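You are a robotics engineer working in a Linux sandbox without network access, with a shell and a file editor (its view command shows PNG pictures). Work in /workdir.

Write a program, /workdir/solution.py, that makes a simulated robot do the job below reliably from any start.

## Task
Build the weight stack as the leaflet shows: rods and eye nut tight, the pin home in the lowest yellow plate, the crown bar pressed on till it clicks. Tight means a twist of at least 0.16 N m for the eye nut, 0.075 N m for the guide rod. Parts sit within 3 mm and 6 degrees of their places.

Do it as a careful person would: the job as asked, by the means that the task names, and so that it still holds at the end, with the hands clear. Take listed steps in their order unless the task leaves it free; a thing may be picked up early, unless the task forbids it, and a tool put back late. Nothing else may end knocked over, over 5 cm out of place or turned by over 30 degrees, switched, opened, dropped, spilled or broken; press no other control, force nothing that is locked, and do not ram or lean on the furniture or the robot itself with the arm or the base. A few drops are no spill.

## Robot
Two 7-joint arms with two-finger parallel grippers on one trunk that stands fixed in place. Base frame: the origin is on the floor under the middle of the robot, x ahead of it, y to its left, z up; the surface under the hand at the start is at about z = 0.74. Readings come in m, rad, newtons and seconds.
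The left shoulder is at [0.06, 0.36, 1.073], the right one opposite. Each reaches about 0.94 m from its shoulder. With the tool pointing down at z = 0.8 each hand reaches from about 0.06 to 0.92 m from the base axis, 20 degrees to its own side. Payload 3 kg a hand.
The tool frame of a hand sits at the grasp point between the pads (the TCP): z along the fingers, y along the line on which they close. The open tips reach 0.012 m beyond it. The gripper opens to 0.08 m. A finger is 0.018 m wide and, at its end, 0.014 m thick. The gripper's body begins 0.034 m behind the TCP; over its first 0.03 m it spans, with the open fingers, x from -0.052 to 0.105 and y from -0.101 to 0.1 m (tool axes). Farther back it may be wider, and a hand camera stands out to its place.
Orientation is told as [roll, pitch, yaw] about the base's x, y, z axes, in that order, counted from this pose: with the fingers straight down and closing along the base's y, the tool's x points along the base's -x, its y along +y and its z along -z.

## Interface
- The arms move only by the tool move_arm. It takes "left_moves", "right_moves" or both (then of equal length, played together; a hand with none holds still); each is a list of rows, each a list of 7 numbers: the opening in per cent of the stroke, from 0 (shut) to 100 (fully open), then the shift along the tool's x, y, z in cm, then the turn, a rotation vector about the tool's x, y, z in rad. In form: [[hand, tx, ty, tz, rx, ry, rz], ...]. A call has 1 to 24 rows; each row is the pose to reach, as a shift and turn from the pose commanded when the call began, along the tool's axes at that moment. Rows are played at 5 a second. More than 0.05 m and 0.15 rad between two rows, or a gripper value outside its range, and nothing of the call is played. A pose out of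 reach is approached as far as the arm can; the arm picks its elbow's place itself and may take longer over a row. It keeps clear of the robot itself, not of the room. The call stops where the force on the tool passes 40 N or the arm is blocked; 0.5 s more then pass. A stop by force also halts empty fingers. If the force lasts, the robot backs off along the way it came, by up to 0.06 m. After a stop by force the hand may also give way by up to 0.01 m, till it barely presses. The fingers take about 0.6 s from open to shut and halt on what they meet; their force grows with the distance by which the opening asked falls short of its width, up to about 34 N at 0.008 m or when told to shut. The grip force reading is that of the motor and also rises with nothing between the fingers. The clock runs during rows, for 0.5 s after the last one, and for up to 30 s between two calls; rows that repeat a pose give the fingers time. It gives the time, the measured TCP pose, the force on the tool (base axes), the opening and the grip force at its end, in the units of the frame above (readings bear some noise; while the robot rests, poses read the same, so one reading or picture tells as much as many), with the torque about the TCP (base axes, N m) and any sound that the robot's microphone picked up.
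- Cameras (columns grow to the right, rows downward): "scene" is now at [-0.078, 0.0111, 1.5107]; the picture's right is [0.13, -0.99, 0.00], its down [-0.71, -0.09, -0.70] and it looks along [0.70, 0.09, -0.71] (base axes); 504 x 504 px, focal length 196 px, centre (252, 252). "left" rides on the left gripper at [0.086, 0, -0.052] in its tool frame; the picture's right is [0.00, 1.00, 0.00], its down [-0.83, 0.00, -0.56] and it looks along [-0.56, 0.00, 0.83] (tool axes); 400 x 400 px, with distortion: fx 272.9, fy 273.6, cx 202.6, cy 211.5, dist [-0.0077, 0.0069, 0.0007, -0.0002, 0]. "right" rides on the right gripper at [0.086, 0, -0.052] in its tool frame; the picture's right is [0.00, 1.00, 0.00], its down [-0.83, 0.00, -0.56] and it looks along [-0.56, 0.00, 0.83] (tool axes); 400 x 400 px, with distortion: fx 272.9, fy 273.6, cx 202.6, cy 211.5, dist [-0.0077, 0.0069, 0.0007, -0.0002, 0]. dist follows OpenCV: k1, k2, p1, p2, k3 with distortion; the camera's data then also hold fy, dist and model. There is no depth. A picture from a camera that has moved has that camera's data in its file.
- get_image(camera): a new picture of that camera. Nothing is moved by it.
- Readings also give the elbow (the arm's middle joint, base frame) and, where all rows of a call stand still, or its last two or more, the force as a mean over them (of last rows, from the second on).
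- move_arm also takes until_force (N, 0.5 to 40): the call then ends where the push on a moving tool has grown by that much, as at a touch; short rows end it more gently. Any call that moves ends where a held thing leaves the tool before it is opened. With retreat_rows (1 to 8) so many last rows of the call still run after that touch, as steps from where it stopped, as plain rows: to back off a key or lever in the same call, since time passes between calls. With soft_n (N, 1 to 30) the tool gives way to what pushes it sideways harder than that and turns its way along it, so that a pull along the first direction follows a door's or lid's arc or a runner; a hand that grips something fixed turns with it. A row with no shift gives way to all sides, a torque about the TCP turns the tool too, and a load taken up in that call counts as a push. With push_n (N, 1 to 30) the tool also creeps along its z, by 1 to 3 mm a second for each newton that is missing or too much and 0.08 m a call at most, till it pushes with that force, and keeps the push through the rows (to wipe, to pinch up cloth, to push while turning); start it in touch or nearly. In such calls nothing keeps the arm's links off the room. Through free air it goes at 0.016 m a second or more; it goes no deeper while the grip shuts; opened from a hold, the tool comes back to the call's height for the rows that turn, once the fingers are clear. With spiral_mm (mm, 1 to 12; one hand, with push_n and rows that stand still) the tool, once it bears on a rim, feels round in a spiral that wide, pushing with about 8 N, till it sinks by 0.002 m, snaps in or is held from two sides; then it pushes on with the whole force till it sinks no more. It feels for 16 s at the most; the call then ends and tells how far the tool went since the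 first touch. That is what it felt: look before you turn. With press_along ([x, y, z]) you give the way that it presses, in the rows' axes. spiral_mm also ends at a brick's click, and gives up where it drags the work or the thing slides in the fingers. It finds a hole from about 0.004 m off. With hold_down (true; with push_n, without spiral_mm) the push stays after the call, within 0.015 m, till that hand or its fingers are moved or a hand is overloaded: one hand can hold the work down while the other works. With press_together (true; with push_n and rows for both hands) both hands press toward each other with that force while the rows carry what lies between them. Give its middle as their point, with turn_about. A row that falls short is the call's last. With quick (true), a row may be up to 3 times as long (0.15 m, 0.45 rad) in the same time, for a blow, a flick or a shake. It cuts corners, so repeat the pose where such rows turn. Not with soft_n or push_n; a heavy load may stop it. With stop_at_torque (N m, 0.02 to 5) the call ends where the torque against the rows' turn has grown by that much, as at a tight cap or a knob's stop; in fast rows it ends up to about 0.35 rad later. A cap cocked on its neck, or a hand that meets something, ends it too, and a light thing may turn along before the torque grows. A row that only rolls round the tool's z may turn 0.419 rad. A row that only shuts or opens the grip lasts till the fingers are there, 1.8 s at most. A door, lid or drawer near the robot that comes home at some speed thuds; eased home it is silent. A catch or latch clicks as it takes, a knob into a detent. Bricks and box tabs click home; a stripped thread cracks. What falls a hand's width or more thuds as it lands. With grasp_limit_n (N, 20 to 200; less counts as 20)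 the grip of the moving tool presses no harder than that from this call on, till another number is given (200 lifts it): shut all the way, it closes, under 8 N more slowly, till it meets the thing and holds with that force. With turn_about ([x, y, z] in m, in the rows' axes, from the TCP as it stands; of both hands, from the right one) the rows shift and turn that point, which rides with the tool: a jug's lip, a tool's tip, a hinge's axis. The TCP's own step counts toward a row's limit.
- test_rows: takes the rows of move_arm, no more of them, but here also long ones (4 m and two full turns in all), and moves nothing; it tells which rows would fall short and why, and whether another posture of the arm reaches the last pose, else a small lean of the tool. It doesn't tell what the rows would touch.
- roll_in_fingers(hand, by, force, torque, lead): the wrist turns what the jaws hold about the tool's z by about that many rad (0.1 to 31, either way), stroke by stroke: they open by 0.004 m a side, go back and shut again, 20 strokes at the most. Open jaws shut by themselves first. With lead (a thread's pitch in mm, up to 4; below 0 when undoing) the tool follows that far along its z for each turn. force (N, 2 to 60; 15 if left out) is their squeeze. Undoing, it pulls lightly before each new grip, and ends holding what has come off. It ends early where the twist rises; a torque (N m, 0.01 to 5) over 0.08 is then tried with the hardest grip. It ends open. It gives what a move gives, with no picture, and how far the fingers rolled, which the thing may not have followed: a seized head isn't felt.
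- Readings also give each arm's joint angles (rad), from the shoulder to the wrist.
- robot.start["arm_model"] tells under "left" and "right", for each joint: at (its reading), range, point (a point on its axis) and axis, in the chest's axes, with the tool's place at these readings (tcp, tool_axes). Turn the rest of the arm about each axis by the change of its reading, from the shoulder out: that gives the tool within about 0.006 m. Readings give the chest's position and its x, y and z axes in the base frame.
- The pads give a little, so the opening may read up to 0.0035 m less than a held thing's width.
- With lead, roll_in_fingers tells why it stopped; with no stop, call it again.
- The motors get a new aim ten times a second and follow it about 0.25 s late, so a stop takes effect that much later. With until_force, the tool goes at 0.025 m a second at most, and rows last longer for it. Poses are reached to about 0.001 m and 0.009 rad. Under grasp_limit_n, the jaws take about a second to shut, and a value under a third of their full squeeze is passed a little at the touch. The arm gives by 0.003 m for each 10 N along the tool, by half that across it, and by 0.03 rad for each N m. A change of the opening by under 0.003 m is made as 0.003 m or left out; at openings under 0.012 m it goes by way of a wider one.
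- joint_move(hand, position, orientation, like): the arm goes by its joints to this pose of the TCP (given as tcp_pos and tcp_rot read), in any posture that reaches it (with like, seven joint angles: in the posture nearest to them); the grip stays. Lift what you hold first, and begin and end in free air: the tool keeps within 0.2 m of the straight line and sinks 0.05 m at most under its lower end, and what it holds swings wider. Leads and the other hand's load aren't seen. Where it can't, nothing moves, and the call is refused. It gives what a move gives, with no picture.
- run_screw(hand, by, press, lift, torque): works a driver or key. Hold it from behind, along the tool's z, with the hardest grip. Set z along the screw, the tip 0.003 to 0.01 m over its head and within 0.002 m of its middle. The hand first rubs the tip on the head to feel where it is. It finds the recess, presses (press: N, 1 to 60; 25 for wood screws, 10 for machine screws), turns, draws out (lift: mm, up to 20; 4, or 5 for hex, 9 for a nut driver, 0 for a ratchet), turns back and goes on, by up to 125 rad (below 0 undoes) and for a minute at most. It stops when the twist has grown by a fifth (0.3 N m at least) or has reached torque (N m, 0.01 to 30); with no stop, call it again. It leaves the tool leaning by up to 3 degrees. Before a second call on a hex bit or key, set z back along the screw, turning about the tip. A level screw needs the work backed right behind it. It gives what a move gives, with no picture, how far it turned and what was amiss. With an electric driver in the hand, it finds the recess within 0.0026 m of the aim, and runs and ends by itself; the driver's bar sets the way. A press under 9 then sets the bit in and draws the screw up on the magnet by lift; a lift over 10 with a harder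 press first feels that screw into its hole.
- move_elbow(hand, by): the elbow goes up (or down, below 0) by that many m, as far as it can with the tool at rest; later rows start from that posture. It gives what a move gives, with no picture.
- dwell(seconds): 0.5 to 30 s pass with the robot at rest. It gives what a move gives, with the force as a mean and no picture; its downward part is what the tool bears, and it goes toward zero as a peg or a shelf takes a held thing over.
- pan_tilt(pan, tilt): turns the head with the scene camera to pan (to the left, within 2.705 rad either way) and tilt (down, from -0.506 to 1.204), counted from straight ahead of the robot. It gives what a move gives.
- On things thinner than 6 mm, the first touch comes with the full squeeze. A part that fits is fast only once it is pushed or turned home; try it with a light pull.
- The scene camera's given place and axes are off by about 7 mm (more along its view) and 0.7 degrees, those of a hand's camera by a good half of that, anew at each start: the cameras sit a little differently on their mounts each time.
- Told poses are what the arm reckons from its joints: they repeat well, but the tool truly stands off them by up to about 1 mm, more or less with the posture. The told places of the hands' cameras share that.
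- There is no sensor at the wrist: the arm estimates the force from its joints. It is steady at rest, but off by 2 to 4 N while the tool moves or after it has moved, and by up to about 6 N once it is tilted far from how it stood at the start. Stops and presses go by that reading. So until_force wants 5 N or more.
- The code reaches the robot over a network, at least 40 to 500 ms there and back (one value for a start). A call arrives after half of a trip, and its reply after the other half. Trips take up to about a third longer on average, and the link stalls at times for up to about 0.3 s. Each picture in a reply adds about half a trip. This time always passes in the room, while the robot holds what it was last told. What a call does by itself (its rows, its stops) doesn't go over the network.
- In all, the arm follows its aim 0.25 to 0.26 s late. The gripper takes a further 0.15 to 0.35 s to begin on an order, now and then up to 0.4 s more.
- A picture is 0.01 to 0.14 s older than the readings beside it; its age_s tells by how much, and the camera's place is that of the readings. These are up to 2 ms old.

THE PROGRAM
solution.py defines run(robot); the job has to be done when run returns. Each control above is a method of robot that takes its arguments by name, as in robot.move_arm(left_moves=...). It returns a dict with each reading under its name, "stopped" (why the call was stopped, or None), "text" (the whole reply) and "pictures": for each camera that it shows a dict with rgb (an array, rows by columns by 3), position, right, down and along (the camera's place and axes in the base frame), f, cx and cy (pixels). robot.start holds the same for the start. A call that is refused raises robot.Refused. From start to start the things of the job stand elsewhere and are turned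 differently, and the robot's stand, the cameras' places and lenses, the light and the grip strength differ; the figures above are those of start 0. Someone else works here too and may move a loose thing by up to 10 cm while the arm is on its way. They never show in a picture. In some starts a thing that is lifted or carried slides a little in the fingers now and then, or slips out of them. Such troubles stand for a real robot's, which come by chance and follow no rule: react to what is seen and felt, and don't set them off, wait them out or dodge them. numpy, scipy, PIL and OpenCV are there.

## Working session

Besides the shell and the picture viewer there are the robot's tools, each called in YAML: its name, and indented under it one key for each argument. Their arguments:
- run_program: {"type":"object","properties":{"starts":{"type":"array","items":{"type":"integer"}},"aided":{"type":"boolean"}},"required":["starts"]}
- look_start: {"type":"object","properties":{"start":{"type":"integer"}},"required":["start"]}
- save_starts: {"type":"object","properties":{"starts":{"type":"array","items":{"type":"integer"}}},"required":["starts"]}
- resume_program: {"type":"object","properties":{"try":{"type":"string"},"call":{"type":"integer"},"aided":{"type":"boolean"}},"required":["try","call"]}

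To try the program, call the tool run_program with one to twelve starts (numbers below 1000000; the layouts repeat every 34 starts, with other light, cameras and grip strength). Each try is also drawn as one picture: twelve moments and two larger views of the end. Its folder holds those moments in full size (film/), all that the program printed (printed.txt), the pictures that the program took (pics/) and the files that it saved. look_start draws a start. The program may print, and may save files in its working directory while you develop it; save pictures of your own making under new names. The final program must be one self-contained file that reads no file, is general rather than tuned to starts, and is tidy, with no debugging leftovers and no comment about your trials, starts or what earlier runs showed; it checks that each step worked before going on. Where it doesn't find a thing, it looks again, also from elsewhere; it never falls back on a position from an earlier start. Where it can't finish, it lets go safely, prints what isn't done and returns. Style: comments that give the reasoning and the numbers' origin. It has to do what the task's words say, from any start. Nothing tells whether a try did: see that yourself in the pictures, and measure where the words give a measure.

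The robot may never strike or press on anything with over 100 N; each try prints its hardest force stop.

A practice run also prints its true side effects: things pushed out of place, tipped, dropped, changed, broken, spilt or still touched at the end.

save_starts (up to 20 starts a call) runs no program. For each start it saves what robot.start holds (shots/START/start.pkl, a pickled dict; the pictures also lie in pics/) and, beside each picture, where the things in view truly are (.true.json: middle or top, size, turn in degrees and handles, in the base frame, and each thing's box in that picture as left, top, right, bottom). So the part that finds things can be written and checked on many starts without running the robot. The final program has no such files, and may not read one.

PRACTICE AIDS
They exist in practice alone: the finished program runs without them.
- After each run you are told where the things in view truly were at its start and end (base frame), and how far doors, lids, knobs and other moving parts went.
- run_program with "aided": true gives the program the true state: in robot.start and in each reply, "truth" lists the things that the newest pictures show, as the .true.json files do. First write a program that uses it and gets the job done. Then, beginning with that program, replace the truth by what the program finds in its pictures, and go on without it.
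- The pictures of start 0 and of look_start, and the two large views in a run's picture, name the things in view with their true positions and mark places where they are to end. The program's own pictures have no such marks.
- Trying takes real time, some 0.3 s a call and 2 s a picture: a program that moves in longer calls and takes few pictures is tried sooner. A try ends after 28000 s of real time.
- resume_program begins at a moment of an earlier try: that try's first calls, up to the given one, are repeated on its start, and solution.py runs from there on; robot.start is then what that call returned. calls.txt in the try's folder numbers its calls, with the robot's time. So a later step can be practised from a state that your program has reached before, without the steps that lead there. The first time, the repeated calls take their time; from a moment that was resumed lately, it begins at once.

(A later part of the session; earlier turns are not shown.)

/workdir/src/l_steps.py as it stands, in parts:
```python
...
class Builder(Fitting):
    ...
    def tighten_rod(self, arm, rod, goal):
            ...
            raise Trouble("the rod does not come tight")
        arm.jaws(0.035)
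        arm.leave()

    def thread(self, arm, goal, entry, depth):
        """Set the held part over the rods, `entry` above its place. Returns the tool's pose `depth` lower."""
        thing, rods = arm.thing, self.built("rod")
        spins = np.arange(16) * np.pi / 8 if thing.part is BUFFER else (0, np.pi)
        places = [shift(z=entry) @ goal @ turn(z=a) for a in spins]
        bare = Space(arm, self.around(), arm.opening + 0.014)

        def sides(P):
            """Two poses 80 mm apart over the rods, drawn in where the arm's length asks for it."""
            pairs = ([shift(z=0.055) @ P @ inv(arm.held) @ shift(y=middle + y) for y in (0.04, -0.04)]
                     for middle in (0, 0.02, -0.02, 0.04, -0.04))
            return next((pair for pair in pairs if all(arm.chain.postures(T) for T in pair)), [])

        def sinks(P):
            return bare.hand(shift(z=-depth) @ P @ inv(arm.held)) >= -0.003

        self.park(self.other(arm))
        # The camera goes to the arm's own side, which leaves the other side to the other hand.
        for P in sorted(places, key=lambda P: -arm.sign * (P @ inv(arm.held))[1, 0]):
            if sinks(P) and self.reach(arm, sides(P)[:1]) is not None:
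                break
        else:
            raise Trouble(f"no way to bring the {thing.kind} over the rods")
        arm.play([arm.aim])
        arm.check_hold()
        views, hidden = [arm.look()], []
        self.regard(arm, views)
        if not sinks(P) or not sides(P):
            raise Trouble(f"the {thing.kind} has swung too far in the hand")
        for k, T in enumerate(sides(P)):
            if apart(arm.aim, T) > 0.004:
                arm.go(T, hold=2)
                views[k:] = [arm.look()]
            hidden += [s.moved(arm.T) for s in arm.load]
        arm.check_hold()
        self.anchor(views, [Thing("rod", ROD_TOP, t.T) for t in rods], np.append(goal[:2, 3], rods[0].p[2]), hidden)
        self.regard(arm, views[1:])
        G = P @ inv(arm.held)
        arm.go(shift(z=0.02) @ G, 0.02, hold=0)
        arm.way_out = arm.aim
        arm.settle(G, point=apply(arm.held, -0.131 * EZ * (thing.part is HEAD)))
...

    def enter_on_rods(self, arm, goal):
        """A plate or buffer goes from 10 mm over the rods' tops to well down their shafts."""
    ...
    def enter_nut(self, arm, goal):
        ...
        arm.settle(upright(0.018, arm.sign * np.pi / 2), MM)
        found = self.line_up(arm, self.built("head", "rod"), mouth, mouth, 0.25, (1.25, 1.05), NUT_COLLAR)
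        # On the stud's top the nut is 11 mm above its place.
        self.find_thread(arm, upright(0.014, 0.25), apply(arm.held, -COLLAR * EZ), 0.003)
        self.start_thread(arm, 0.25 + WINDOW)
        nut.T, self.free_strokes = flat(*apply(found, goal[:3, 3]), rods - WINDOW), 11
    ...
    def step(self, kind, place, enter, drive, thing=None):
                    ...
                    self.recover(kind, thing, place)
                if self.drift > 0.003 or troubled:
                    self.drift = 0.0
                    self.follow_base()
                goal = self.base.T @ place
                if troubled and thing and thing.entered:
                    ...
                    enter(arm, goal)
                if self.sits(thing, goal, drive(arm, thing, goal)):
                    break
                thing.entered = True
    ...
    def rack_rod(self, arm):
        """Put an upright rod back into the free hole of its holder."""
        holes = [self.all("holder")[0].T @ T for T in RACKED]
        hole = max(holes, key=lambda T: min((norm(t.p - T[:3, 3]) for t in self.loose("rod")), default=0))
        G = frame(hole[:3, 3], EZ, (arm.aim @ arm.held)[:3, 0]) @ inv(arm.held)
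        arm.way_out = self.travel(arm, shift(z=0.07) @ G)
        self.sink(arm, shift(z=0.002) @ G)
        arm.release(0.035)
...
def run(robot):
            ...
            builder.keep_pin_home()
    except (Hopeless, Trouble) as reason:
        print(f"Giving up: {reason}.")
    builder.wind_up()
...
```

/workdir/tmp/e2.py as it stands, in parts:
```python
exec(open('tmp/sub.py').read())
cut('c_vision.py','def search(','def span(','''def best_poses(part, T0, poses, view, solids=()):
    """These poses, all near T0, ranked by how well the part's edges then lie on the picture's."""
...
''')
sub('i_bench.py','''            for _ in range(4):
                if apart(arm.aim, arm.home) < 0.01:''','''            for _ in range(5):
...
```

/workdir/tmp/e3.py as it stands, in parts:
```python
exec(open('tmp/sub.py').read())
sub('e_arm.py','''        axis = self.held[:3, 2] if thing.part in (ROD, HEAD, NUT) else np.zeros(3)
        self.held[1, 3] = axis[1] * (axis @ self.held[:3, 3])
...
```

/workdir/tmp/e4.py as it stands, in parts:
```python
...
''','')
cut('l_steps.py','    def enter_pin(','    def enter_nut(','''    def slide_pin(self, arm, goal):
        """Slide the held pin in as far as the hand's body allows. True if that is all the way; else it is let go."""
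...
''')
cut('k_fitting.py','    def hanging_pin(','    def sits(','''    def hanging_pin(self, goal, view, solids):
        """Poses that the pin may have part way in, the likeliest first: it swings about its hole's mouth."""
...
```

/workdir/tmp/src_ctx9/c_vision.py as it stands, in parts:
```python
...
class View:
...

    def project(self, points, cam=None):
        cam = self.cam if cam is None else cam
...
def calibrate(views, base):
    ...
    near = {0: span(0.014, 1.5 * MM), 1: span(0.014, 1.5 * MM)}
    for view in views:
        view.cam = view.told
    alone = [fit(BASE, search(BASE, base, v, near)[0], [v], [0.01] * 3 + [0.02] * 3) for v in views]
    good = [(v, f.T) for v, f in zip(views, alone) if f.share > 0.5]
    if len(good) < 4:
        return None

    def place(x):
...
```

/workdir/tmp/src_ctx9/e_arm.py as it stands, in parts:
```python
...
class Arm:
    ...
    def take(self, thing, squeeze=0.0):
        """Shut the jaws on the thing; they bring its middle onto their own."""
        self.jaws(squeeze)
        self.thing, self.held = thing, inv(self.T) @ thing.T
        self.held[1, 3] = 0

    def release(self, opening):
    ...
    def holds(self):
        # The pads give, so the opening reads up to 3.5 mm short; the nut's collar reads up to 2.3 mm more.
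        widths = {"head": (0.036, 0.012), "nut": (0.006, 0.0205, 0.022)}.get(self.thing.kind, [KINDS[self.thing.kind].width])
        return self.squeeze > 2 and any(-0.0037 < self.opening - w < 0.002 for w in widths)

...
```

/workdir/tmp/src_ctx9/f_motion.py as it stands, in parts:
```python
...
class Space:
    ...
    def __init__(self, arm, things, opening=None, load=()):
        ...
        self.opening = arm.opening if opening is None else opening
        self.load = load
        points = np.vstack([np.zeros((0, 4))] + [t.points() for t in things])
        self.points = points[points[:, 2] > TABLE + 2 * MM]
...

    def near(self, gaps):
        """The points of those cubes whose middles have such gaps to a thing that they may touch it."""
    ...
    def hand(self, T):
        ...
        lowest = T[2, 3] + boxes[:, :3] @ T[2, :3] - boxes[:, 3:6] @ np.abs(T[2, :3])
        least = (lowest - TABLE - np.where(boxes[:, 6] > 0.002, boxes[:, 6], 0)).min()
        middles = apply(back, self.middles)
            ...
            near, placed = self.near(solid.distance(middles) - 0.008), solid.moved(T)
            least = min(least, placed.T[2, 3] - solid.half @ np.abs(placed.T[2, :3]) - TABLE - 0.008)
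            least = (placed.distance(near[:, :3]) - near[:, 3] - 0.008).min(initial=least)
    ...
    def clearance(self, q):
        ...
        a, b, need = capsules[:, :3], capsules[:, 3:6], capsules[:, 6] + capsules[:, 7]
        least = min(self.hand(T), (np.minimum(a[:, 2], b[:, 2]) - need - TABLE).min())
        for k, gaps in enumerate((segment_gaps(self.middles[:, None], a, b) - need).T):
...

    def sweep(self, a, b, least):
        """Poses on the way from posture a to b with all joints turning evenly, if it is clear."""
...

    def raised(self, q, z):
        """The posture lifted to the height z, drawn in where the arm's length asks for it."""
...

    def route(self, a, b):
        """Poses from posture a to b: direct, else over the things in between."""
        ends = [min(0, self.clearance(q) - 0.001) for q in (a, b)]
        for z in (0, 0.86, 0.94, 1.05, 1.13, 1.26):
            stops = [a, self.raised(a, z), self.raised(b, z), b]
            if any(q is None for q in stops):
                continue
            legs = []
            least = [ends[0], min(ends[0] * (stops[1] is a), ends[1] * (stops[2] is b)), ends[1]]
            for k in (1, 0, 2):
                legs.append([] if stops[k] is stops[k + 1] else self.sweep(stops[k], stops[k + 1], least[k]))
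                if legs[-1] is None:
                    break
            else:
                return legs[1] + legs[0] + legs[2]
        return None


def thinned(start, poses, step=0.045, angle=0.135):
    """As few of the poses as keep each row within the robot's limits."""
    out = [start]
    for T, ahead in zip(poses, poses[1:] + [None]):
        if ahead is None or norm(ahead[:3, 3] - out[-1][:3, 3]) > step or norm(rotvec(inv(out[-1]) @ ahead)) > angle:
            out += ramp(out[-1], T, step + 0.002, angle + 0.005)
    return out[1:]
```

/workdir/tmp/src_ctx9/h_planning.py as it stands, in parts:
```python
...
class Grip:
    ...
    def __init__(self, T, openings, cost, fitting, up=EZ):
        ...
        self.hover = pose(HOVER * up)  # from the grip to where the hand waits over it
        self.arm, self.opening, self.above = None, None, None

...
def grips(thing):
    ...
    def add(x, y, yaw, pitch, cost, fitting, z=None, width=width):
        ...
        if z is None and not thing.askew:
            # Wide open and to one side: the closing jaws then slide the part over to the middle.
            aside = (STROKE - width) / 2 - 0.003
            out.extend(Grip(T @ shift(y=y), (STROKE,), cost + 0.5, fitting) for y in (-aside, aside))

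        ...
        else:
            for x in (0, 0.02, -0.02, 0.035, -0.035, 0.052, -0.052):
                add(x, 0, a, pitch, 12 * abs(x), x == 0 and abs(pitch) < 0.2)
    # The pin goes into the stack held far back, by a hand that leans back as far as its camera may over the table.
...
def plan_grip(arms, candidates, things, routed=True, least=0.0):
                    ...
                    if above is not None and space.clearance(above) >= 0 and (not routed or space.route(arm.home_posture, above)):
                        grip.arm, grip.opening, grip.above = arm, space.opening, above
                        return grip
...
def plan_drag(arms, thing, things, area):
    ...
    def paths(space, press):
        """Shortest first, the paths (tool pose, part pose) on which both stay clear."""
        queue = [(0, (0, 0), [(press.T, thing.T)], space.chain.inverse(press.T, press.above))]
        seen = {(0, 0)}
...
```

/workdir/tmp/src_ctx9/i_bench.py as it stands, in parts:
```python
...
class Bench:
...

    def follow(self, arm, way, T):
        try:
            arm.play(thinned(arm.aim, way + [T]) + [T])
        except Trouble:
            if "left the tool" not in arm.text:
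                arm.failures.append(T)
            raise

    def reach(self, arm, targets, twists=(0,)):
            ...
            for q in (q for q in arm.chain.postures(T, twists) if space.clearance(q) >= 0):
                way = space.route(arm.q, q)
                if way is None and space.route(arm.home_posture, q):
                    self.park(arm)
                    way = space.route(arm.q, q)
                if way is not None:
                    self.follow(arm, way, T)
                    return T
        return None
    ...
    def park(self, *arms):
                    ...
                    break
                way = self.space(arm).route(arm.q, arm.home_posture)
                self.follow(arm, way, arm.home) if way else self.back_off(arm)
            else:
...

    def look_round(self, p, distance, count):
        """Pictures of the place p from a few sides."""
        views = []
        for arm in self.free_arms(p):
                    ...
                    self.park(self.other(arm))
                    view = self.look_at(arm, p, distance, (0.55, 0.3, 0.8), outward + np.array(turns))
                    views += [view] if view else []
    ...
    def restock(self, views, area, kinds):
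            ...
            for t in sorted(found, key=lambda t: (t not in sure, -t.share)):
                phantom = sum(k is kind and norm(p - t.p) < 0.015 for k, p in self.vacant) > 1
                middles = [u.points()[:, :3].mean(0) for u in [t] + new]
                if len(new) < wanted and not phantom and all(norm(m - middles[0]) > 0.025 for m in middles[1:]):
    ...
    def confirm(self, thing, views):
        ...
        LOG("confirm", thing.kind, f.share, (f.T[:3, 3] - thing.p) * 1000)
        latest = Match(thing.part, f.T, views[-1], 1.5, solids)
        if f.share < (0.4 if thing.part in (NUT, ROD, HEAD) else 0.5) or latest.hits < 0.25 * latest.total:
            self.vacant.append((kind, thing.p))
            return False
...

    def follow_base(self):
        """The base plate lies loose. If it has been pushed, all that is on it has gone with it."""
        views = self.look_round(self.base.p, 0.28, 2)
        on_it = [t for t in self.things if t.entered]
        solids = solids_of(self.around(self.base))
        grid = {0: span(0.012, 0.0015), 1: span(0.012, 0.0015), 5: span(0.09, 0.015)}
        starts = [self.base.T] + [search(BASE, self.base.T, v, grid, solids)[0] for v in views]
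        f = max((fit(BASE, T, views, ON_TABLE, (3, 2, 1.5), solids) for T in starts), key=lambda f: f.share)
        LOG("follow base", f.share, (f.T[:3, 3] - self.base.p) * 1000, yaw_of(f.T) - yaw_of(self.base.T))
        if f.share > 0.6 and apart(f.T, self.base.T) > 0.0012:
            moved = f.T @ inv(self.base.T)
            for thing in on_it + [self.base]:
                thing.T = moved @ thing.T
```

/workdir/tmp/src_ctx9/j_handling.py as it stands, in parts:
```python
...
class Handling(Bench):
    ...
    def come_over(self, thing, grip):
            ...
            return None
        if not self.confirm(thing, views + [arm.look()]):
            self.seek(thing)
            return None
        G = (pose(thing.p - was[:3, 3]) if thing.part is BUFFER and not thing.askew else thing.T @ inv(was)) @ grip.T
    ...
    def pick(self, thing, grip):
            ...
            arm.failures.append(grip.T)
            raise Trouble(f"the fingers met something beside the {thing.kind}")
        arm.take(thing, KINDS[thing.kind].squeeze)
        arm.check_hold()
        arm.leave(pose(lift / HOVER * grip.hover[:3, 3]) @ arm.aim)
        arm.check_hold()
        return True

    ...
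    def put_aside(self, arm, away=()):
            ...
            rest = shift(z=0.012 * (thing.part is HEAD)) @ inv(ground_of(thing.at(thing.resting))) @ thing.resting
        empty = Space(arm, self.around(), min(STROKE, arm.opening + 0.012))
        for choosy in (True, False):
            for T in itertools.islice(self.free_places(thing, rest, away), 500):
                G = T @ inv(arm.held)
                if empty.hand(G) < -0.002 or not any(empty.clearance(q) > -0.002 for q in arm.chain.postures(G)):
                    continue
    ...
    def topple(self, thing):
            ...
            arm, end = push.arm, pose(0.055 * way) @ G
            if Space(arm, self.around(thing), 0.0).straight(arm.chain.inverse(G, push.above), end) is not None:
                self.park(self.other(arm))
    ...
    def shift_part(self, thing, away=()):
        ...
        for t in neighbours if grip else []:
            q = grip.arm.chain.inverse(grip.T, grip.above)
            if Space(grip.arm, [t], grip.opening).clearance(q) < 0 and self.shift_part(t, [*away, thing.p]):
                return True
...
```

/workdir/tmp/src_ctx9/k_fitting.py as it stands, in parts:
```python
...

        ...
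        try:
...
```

View /workdir/runs/038_start22/film.png

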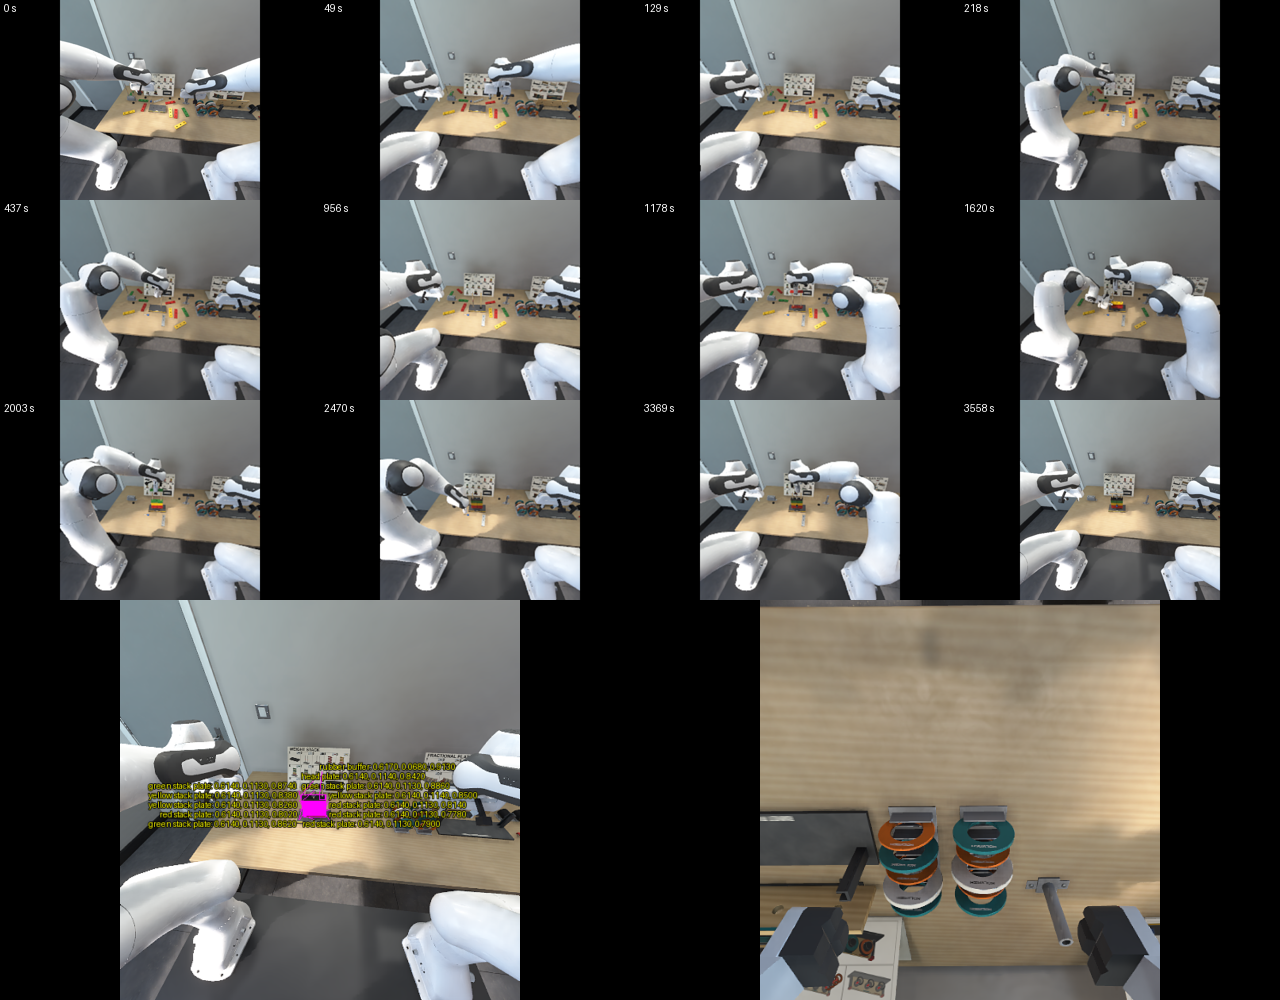

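```bash
cd /workdir; ls runs/038_start22/film; cat runs/038_start22/printed.txt | tail -5; python3 tmp/tl.py 38 22 13 | cut -c1-200 | head -50; cat tmp/worlds
```

```text
00_0s.png
01_49s.png
02_129s.png
03_218s.png
04_437s.png
05_956s.png
06_1178s.png
07_1620s.png
08_2003s.png
09_2470s.png
10_3369s.png
11_3558s.png
red: left arm: stopped in row 3 (left hand): the held thing left the tool; the commanded pose is now the measured one; trying again
nut: the right hand does not hold the buffer as it should; trying again
nut: right arm: stopped in row 4 (right hand): the held thing left the tool; the commanded pose is now the measured one; trying again
nut: the nut's thread has not caught; trying again
done 1444 calls 3557.8 s
== start 22

0 rod poke A(0.99 -0.2 0.1 -2)
1 rod poke poke A(0.46 0.5 1.1 13)
2 buffer caug caug caug TROU FB(0.77 4.3 3.3 56) caug A(0.78 -0.2 -0.8 3)
3 buffer TROU FB(0.90 -0.1 -0.1 1) TROU FB(0.88 0.1 -0.2 1) caug A(0.85 -0.2 -0.6 -4)
4 red H(4 1) A(0.90 -0.3 -1.2 -0)
5 red H(3 -1) A(0.96 0.6 -0.4 -2)
6 red H(3 -2) A(0.95 0.5 -0.3 -2)
7 red TROU FB(0.00 0.0 0.0 0) H(5 1) A(0.92 -0.2 -1.1 0)
8 yellow H(5 -2) A(0.97 0.5 -0.3 -2)
9 yellow H(-0 -0) A(0.94 -0.4 -0.9 0)
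10 yellow H(-2 0) A(0.91 -0.3 -0.9 -0)
11 green H(-2 -1) A(0.91 -0.2 -1.2 1)
12 green caug H(6 -4) A(0.98 0.4 -0.3 -2)
13 green H(4 3) A(0.88 -0.2 -1.1 -1)
14 head caug caug H(6 -4) A(0.95 0.4 -0.3 -2)
15 pin A(0.74 -0.2 -0.4 -1) A(0.76 -0.2 0.1 -0)
16 nut TROU FB(0.00 0.0 0.0 0) TROU FB(0.00 0.0 0.0 0) poke poke poke poke poke poke poke poke TROU FB(0.00 0.0 0.0 0) poke A(0.85 -1.1 -1.1 -4) A(0.86 -0.0 -0.0 -0)
17 buffer caug A(0.83 -1.0 -0.6 -3) A(0.83 -0.0 -0.0 -0)
18 buffer caug A(0.86 -0.1 -0.5 0) A(0.85 -0.1 0.0 -0)
19 crown A(0.84 0.3 -0.0 0) A(0.82 -0.0 0.0 -0)
== start 13

0 rod poke A(1.00 0.2 0.2 3)
1 rod poke A(0.89 -2.7 0.1 26)
2 buffer FB(0.87 -2.3 1.0 27) caug A(0.85 -0.4 -0.6 2)
3 buffer caug A(0.85 0.1 -0.3 -1)
4 red H(5 -1) A(0.93 0.2 -0.1 -6)
5 red H(6 -0) A(0.98 0.3 -0.5 -6)
6 red H(6 1) A(0.95 0.5 -0.2 -4)
7 red H(8 1) A(0.96 0.8 -0.1 -4)
8 yellow H(7 -2) A(0.98 0.4 -0.2 -6)
9 yellow H(6 -2) A(1.00 0.3 -0.5 -6)
10 yellow
35_0 35_2 35_4 35_6 35_7 35_8 35_10 35_13 35_21 35_22 35_30 35_31 37_11 37_14 37_15 37_16 37_18 37_19 37_20 37_23 37_25 37_26 37_27 37_28 24_1 w3 w5 w9 w12 w17 w24 w32
```

```bash
cd /workdir; ls start0/pics shots/0 shots/0/pics; python3 - <<'E'
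import json,glob
for f in glob.glob('/workdir/shots/0/pics/*scene*.true.json'):
    d=json.load(open(f)); print(type(d), list(d)[:5] if isinstance(d,dict) else '')
    L=d if isinstance(d,list) else d.get('things',[])
    for x in L: print({k:v for k,v in x.items() if k not in('box',)})
E
```

```text
shots/0:
pics
start.pkl

shots/0/pics:
000_left.json
000_left.png
000_left.true.json
000_right.json
000_right.png
000_right.true.json
000_scene.json
000_scene.png
000_scene.true.json

start0/pics:
000_left.json
000_left.png
000_right.json
000_right.png
000_scene.json
000_scene.png
<class 'dict'> ['time_s', 'things']
{'name': 'red stack plate', 'centre': [0.884, 0.419, 0.746], 'size': [0.13, 0.036, 0.012], 'yaw': 112.0, 'tilt': 0, 'foot_top_z': [0.74, 0.752]}
{'name': 'red stack plate', 'centre': [0.566, -0.106, 0.746], 'size': [0.13, 0.036, 0.012], 'yaw': -3.0, 'tilt': 0, 'foot_top_z': [0.74, 0.752]}
{'name': 'red stack plate', 'centre': [0.573, 0.593, 0.746], 'size': [0.13, 0.036, 0.012], 'yaw': 106.0, 'tilt': 0, 'foot_top_z': [0.74, 0.752]}
{'name': 'red stack plate', 'centre': [0.725, -0.1, 0.746], 'size': [0.13, 0.036, 0.012], 'yaw': -91.0, 'tilt': 0, 'foot_top_z': [0.74, 0.752]}
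{'name': 'yellow stack plate', 'centre': [0.602, -0.044, 0.746], 'size': [0.13, 0.036, 0.012], 'yaw': 2.0, 'tilt': 0, 'foot_top_z': [0.74, 0.752]}
{'name': 'yellow stack plate', 'centre': [0.497, 0.41, 0.746], 'size': [0.13, 0.036, 0.012], 'yaw': -160.0, 'tilt': 0, 'foot_top_z': [0.74, 0.752]}
{'name': 'yellow stack plate', 'centre': [0.574, -0.264, 0.746], 'size': [0.13, 0.036, 0.012], 'yaw': -159.0, 'tilt': 0, 'foot_top_z': [0.74, 0.752]}
{'name': 'green stack plate', 'centre': [0.892, 0.577, 0.746], 'size': [0.13, 0.036, 0.012], 'yaw': 33.0, 'tilt': 0, 'foot_top_z': [0.74, 0.752]}
{'name': 'green stack plate', 'centre': [0.587, -0.176, 0.746], 'size': [0.13, 0.036, 0.012], 'yaw': -3.0, 'tilt': 0, 'foot_top_z': [0.74, 0.752]}
{'name': 'green stack plate', 'centre': [0.696, 0.326, 0.746], 'size': [0.13, 0.036, 0.012], 'yaw': 58.0, 'tilt': 0, 'foot_top_z': [0.74, 0.752]}
{'name': 'head plate', 'centre': [0.745, -0.245, 0.82], 'size': [0.13, 0.036, 0.15], 'yaw': -90.0, 'tilt': 0, 'foot_top_z': [0.745, 0.895]}
{'name': 'selector pin', 'centre': [0.72, 0.197, 0.751], 'size': [0.021, 0.021, 0.062], 'yaw': -70.0, 'tilt': 91, 'foot_top_z': [0.738, 0.763]}
{'name': 'rubber buffer', 'centre': [0.82, 0.283, 0.747], 'size': [0.03, 0.03, 0.014], 'yaw': 45.0, 'tilt': 0, 'foot_top_z': [0.74, 0.754]}
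{'name': 'rubber buffer', 'centre': [0.786, 0.181, 0.747], 'size': [0.03, 0.03, 0.014], 'yaw': -82.0, 'tilt': 0, 'foot_top_z': [0.74, 0.754]}
{'name': 'rubber buffer', 'centre': [0.794, 0.346, 0.747], 'size': [0.03, 0.03, 0.014], 'yaw': -66.0, 'tilt': 0, 'foot_top_z': [0.74, 0.754]}
{'name': 'rubber buffer', 'centre': [0.825, -0.088, 0.747], 'size': [0.03, 0.03, 0.014], 'yaw': -178.0, 'tilt': 0, 'foot_top_z': [0.74, 0.754]}
```

View /workdir/start0/pics/000_scene.png

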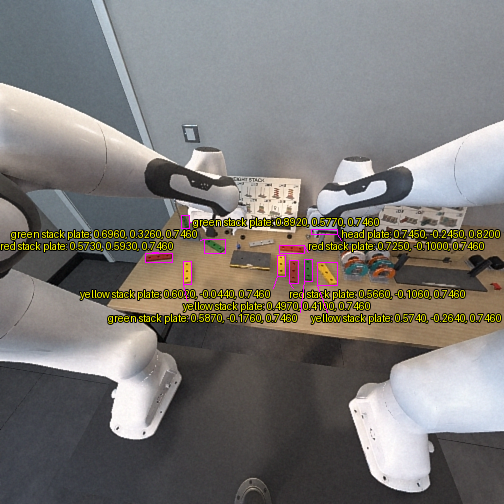

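```bash
cd /workdir; grep -h 'poke rod' runs/038_*/log.txt | awk '{print $6,$8,$9}' | sort -k3 -n | awk '{printf "%s/%s ",$2,$3}'; echo; cat > tmp/e1.py <<'E'
exec(open('/workdir/tmp/sub.py').read())
sub('f_motion.py',
'''        self.load = load
''','''        self.load, self.floor = load, TABLE
''',
'''    def near(self, gaps):''','''    def wider(self, margin):
        """The same space with everything in it that much thicker."""
        twin = copy.copy(self)
        twin.points, twin.radii, twin.floor = self.points + (0, 0, 0, margin), self.radii + margin, TABLE + margin
        return twin

    def near(self, gaps):''',
'least = (lowest - TABLE - np','least = (lowest - self.floor - np',
'[2, :3]) - TABLE - 0.008)','[2, :3]) - self.floor - 0.008)',
'- need - TABLE).min())','- need - self.floor).min())')
cut('f_motion.py','    def sweep(self','    def raised(self','''    def sweep(self, a, b, ends, regain):
        """Poses on the way from posture a to b with all joints turning evenly, if it is clear.

        The clearances `ends` will do at a and b. Away from them they must grow by `regain` of the way.
        """
        A, B = self.chain.forward(a)[0], self.chain.forward(b)[0]
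        n, gain = int(max(norm(A[:3, 3] - B[:3, 3]) / 0.015, np.abs(a - b).max() / 0.1)) + 1, regain * apart(A, B)
        order = np.array(sorted(range(1, n + 1), key=lambda k: -(k & -k))) / n  # coarse first, to fail early
        if any(self.clearance(a + (b - a) * t) < min(0, ends[0] + gain * t, ends[1] + gain * (1 - t)) for t in order):
            return None
        return [self.chain.forward(a + (b - a) * k / n)[0] for k in range(1, n + 1)]

''')
cut('f_motion.py','    def route(self',None,'''    def route(self, a, b):
        """The legs of a way from posture a to b, each a list of poses: direct, else over the things in between."""
        start, end = (min(0, self.clearance(q) - 0.001) for q in (a, b))
        for z in (0, 0.86, 0.94, 1.05, 1.13, 1.26):
            up, down = self.raised(a, z), self.raised(b, z)
            if up is None or down is None:
                continue
            across = self.sweep(up, down, (start * (up is a), end * (down is b)), 0.25)
            first = across and ([] if up is a else self.sweep(a, up, (start, 0), 0))
            last = first is not None and ([] if down is b else self.sweep(down, b, (0, end), 0))
            if across and first is not None and last is not None:
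                return [leg for leg in (first, across, last) if leg]
        return None

    def rows(self, arm, q, T):
        """Rows that take the arm to the posture q at the pose T, or None.

        The arm lags a quarter of a second behind its aim and so cuts corners. It therefore halts
        at each, and takes a roomy way if there is one; along a narrow one it goes slowly.
        """
        narrow = self.route(arm.q, q)
        if narrow is None:
            return None
        for margin, step in ((0.025, 0.045), (0.01, 0.032), (0, 0.017)):
            legs = self.wider(margin).route(arm.q, q) if margin else narrow
            if legs:
                break
        rows, legs[-1][-1] = [arm.aim], T
        for leg in legs:
            rows += thinned(rows[-1], leg, step, 3 * step) + leg[-1:]
        return rows[1:]


def thinned(start, poses, step, angle):
    """As few of the poses as keep each row within that step and angle."""
    out = [start]
    for T, ahead in zip(poses, poses[1:] + [None]):
        if ahead is None or norm(ahead[:3, 3] - out[-1][:3, 3]) > step or norm(rotvec(inv(out[-1]) @ ahead)) > angle:
            out += ramp(out[-1], T, step + 0.002, angle + 0.005)
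    return out[1:]
''')
sub('f_motion.py','''            first = across and ([] if up is a else self.sweep(a, up, (start, 0), 0))
            last = first is not None and ([] if down is b else self.sweep(down, b, (0, end), 0))
            if across and first is not None and last is not None:
''','''            if across is None:
                continue
            first = [] if up is a else self.sweep(a, up, (start, 0), 0)
            last = [] if down is b else self.sweep(down, b, (0, end), 0)
            if first is not None and last is not None:
''')
sub('i_bench.py',
'''    def follow(self, arm, way, T):
        try:
            arm.play(thinned(arm.aim, way + [T]) + [T])
        except Trouble:
            if "left the tool" not in arm.text:
                arm.failures.append(T)
''','''    def follow(self, arm, way):
        try:
            arm.play(way)
        except Trouble:
            if "left the tool" not in arm.text:
                arm.failures.append(way[-1])
''',
'''                way = space.route(arm.q, q)
                if way is None and space.route(arm.home_posture, q):
                    self.park(arm)
                    way = space.route(arm.q, q)
                if way is not None:
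                    self.follow(arm, way, T)
''','''                way = space.rows(arm, q, T)
                if way is None and space.route(arm.home_posture, q):
                    self.park(arm)
                    way = space.rows(arm, q, T)
                if way is not None:
                    self.follow(arm, way)
''',
'''                way = self.space(arm).route(arm.q, arm.home_posture)
                self.follow(arm, way, arm.home) if way''','''                way = self.space(arm).rows(arm, arm.home_posture, arm.home)
                self.follow(arm, way) if way''',
'''    def look_round(self, p, distance, count):
        """Pictures of the place p from a few sides."""
''','''    def look_round(self, p, distance, count, through=()):
        """Pictures of the place p from a few sides; the things `through` may be in the line of sight."""
''',
'outward + np.array(turns))','outward + np.array(turns), through=through)',
'''                phantom = sum(k is kind and norm(p - t.p) < 0.015 for k, p in self.vacant) > 1
''','''                phantom = t.share < 0.85 and sum(k is kind and norm(p - t.p) < 0.015 for k, p in self.vacant) > 1
''',
'''        latest = Match(thing.part, f.T, views[-1], 1.5, solids)
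        if f.share < (0.4 if thing.part in (NUT, ROD, HEAD) else 0.5) or latest.hits < 0.25 * latest.total:
''','''        # The arm's error differs from picture to picture, and the part may have been moved before the last one.
        last = close_fit(thing.part, f.T, views[-1:], [0.7 * MM] * 3 + [0] * 3, MM, solids)
        LOG("   last", last.share, last.count)
        if max(f.share, last.share - 0.2) < (0.4 if thing.part in (NUT, ROD, HEAD) else 0.5) or last.count and last.share < 0.3:
''')
cut('i_bench.py','    def follow_base(self',None,'''    def follow_base(self):
        """The base plate lies loose. If it has been pushed, all that is on it has gone with it."""
        on_it = [t for t in self.things if t.entered]
        views, solids = self.look_round(self.base.p, 0.28, 2, on_it), solids_of(self.around(self.base))
        self.park(*self.arms)
        for far in (0.012, 0.03):
            grid = {0: span(far, 0.0015), 1: span(far, 0.0015), 5: span(7 * far, 0.015)}
            starts = [self.base.T] + [search(BASE, self.base.T, v, grid, solids)[0] for v in views]
            f = max((fit(BASE, T, views, ON_TABLE, (3, 2, 1.5), solids) for T in starts), key=lambda f: f.share)
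            LOG("follow base", f.share, (f.T[:3, 3] - self.base.p) * 1000, yaw_of(f.T) - yaw_of(self.base.T), len(views))
            if f.share > 0.6:
                break
        if f.share > 0.5 and apart(f.T, self.base.T) > 0.0012:
            moved = f.T @ inv(self.base.T)
            for thing in on_it + [self.base]:
                thing.T = moved @ thing.T
''')
sub('k_fitting.py',
'''                way = grip and space.route(arm.q, q)
                if way:
                    self.follow(arm, way, G)
''','''                way = grip and space.rows(arm, q, G)
                if way:
                    self.follow(arm, way)
''',
'through=self.built())','through=[t for t in self.things if t.entered])',
'''{PLATE: 0.25, BASE: 0.35}.get(marks[0].part, 0.45):''','''{PLATE: 0.25, BASE: 0.35}.get(marks[0].part, 0.49):''',
'''        for view in views:
            view.cam, view.tool = pivot @ inv(f.T) @ view.cam, pivot @ inv(f.T) @ view.tool
        return f.T @ inv(pivot)
''','''        for view in views:
            view.cam, view.tool = pivot @ inv(f.T) @ view.cam, pivot @ inv(f.T) @ view.tool
        found = f.T @ inv(pivot)
        if marks[0] is self.base:
            self.drifted |= f.share < 0.6 or apart(found @ self.base.T, self.base.T) > 0.0025
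        return found
''',
'''    drift = 0.0  # how far that showed the base plate from where it was known to be
''','''    drifted = False  # whether the base plate may have moved since it was last measured
''',
'''            found = self.anchor([view], [self.base] + self.built("rod"), goal[:3, 3], thing.at(goal).solids())
        except Trouble:
            self.drift = np.inf
            return None
        self.drift = apart(found @ self.base.T, self.base.T)
''','''            self.anchor([view], [self.base] + self.built("rod"), goal[:3, 3], thing.at(goal).solids())
        except Trouble:
            self.drifted = True
            return None
''',
'''            raise Trouble(f"the fingers met something beside the {thing.kind}")
        arm.take(thing)
        arm.check_hold()

    def inspect''','''            raise Trouble(f"the fingers met something beside the {thing.kind}")
        arm.settle(G)
        arm.take(thing)
        arm.check_hold()

    def inspect''')
sub('e_arm.py',
'''        self.jaws(squeeze)
        self.thing, self.held''','''        self.jaws(squeeze)
        if self.opening < squeeze - MM:  # the jaws go by steps of 3 mm at least, and may have made one too many
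            self.jaws(self.opening + 3.1 * MM)
        self.thing, self.held''',
'''        # The pads give, so the opening reads up to 3.5 mm short; the nut's collar reads up to 2.3 mm more.
        widths = {"head": (0.036, 0.012), "nut": (0.006, 0.0205, 0.022)}''','''        # The pads give, so the opening reads up to 3.5 mm short. A nut held a little askew reads more.
        widths = {"head": (0.036, 0.012), "nut": (0.006, 0.008, 0.0205, 0.022)}''',
'return self.squeeze > 2 and any','return self.squeeze > 1 and any')
sub('h_planning.py',
'self.arm, self.opening, self.above = None, None, None','self.arm, self.opening, self.q = None, None, None  # as planned',
'grip.arm, grip.opening, grip.above = arm, space.opening, above','grip.arm, grip.opening, grip.q = arm, space.opening, q',
'space.chain.inverse(press.T, press.above))]','press.q)]',
'''            # Wide open and to one side: the closing jaws then slide the part over to the middle.
''','''            # Wide open and to one side: the closing jaws then slide the part over to the middle, but twist the nut.
''',
'cost + 0.5, fitting) for y','cost + 0.5, fitting and thing.part is not NUT) for y',
'''            for x in (0, 0.02, -0.02, 0.035, -0.035, 0.052, -0.052):
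''','''            for x in (0, 0.02, -0.02, 0.035, -0.035):  # held farther out, a plate of 0.4 kg sags between the pads
''')
sub('j_handling.py',
'straight(arm.chain.inverse(G, push.above), end)','straight(push.q, end)',
'''            q = grip.arm.chain.inverse(grip.T, grip.above)
            if Space(grip.arm, [t], grip.opening).clearance(q) < 0''','''            if Space(grip.arm, [t], grip.opening).clearance(grip.q) < 0''',
'''        if not self.confirm(thing, views + [arm.look()]):
''','''        if not self.confirm(thing, views + [arm.look()]):
            arm.failures.append(grip.T)
''',
'''        empty = Space(arm, self.around(), min(STROKE, arm.opening + 0.012))
''','''        empty = Space(arm, self.around(), min(STROKE, arm.opening + 0.012))
        # A part that has slid up between the pads is let go a little over the table, which the fingers must clear.
        spare = np.clip(-Space(arm, [], empty.opening).hand(shift(z=TABLE) @ rest @ inv(arm.held)), 0, 0.025)
''',
'''                G = T @ inv(arm.held)
                if empty''','''                G = shift(z=spare) @ T @ inv(arm.held)
                if empty''')
sub('c_vision.py',
'''    def project(self, points, cam=None):''','''    def moved(self, tool):
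        """The same camera imagined with its hand at another pose."""
        twin = copy.copy(self)
        twin.cam, twin.tool = tool @ inv(self.tool) @ self.cam, tool
        return twin

    def project(self, points, cam=None):''')
cut('l_steps.py','    def thread(self','    def enter_on_rods(self','''    def thread(self, arm, goal, entry, depth):
        """Set the held part over the rods, `entry` above its place. Returns the tool's pose `depth` lower."""
        thing, rods = arm.thing, self.built("rod")
        spins = np.arange(16) * np.pi / 8 if thing.part is BUFFER else (0, np.pi)
        places = [shift(z=entry) @ goal @ turn(z=a) for a in spins]
        bare, tops = Space(arm, self.around(), arm.opening + 0.014), [Thing("rod", ROD_TOP, t.T) for t in rods]

        def beside(P):
            """Poses of the tool over the rods and to either side, as far as the arm reaches them."""
            poses = (shift(z=z) @ P @ inv(arm.held) @ shift(y=y) for z in (0.055, 0.04)
                     for y in (0.05, -0.05, 0.04, -0.04, 0.06, -0.06, 0.075, -0.075, 0.02, -0.02, 0))
            return (T for T in poses if arm.chain.postures(T))

        def shown(T):
            """How many edges of the rods' tops the camera sees from T, past the fingers and the part."""
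            return sum(len(visible_edges(t.part, t.T, first.moved(T), [s.moved(T) for s in arm.load])) for t in tops)

        def sinks(P):
            return bare.hand(shift(z=-depth) @ P @ inv(arm.held)) >= -0.003

        self.park(self.other(arm))
        # The camera goes to the arm's own side, which leaves the other side to the other hand.
        for P in sorted(places, key=lambda P: -arm.sign * (P @ inv(arm.held))[1, 0]):
            if sinks(P) and self.reach(arm, itertools.islice(beside(P), 2)) is not None:
                break
        else:
            raise Trouble(f"no way to bring the {thing.kind} over the rods")
        arm.play([arm.aim])
        arm.check_hold()
        first, views, hidden = arm.look(), [], []
        self.regard(arm, [first])
        # Two pictures well apart tell the rods' tops in all three directions.
        pairs = [pair for pair in itertools.combinations([(T, shown(T)) for T in beside(P)], 2) if apart(pair[0][0], pair[1][0]) > 0.055]
        if not sinks(P) or not pairs:
            raise Trouble(f"the {thing.kind} has swung too far in the hand")
        pair = max(pairs, key=lambda pair: (pair[0][1] + 10) * (pair[1][1] + 10))
        LOG("sides", [((inv(P @ inv(arm.held)) @ T)[:3, 3].round(3).tolist(), n) for T, n in pair])
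        for T in sorted((T for T, _ in pair), key=lambda T: apart(T, arm.aim)):
            arm.go(T, 0.03, hold=2)
            views.append(arm.look())
            hidden += [s.moved(arm.T) for s in arm.load]
        arm.check_hold()
        self.anchor(views, tops, np.append(goal[:2, 3], rods[0].p[2]), hidden)
        self.regard(arm, views[1:])
        G = P @ inv(arm.held)
        arm.go(shift(z=0.02) @ G, 0.02, hold=0)
        arm.way_out = arm.aim
        arm.settle(G, point=apply(arm.held, -0.131 * EZ * (thing.part is HEAD)))
        return shift(z=-depth) @ G

''')
sub('l_steps.py',
'''        arm.jaws(0.035)
        arm.leave()

    def thread''','''        arm.jaws(0.035)
        arm.leave()
        self.follow_base()  # each new grip tugs at the rod's top, and that can walk the base plate along

    def thread''',
'''                if self.drift > 0.003 or troubled:
                    self.drift = 0.0
                    self.follow_base()
''','''                if self.drifted or troubled:
                    self.drifted = False
                    self.follow_base()
''',
'''                if self.sits(thing, goal, drive(arm, thing, goal)):
''','''                view = drive(arm, thing, goal)
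                if self.sits(thing, self.base.T @ place, view):
''',
'''1.05), NUT_COLLAR)
''','''1.05), NUT_COLLAR)
        if arm.held[2, 2] > -np.cos(0.13):
            raise Trouble("the nut hangs askew in the hand")
''',
'''        holes = [self.all("holder")[0].T @ T for T in RACKED]
        hole = max(holes, key=lambda T: min((norm(t.p - T[:3, 3]) for t in self.loose("rod")), default=0))
''','''        holes = [self.all("holder")[0].T @ T for T in RACKED]
        hole = max(holes, key=lambda T: min((norm(t.p - T[:3, 3]) for t in self.loose("rod")), default=0))
        if norm(hole[:3, 3] - arm.thing.resting[:3, 3]) < 0.01:  # measured from nearer
            hole = arm.thing.resting
''',
'''    except (Hopeless, Trouble) as reason:
        print(f"Giving up: {reason}.")''','''    except Exception as reason:  # whatever has gone wrong, the hands are to be emptied
        print(f"Giving up: {reason}.")''')
E
python3 tmp/e1.py; grep -n 'above' src/*.py | grep -v '#' | grep -v '"""' | cut -c1-170
```

```text
-1.084e-13/-1.084e-13 0/0 0.1/0.1 0.1/0.1 0.1/0.1 0.3/0.3 0.4/0.4 2.9/2.9 3.1/3.1 3.1/3.1 3.3/3.3 3.3/3.3 3.4/3.4 3.4/3.4 3.4/3.4 3.4/3.4 3.5/3.5 3.5/3.5 3.5/3.5 3.5/3.5 3.5/3.5 3.6/3.6 3.6/3.6 3.6/3.6 3.6/3.6 3.6/3.6 3.6/3.6 3.6/3.6 3.8/3.8 
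src/h_planning.py:100:                    above = space.straight(q, grip.hover @ grip.T, least) if space.clearance(q) >= least else None
src/h_planning.py:101:                    if above is not None and space.clearance(above) >= 0 and (not routed or space.route(arm.home_posture, above)):
src/j_handling.py:25:        above = space.straight(arm.q, grip.hover @ G, -0.002)
src/j_handling.py:26:        if apart(G, grip.T) > 0.03 or above is None or space.straight(above, G, -0.002) is None:
src/j_handling.py:27:            LOG("void", thing.kind, apart(G, grip.T), above is None)
```

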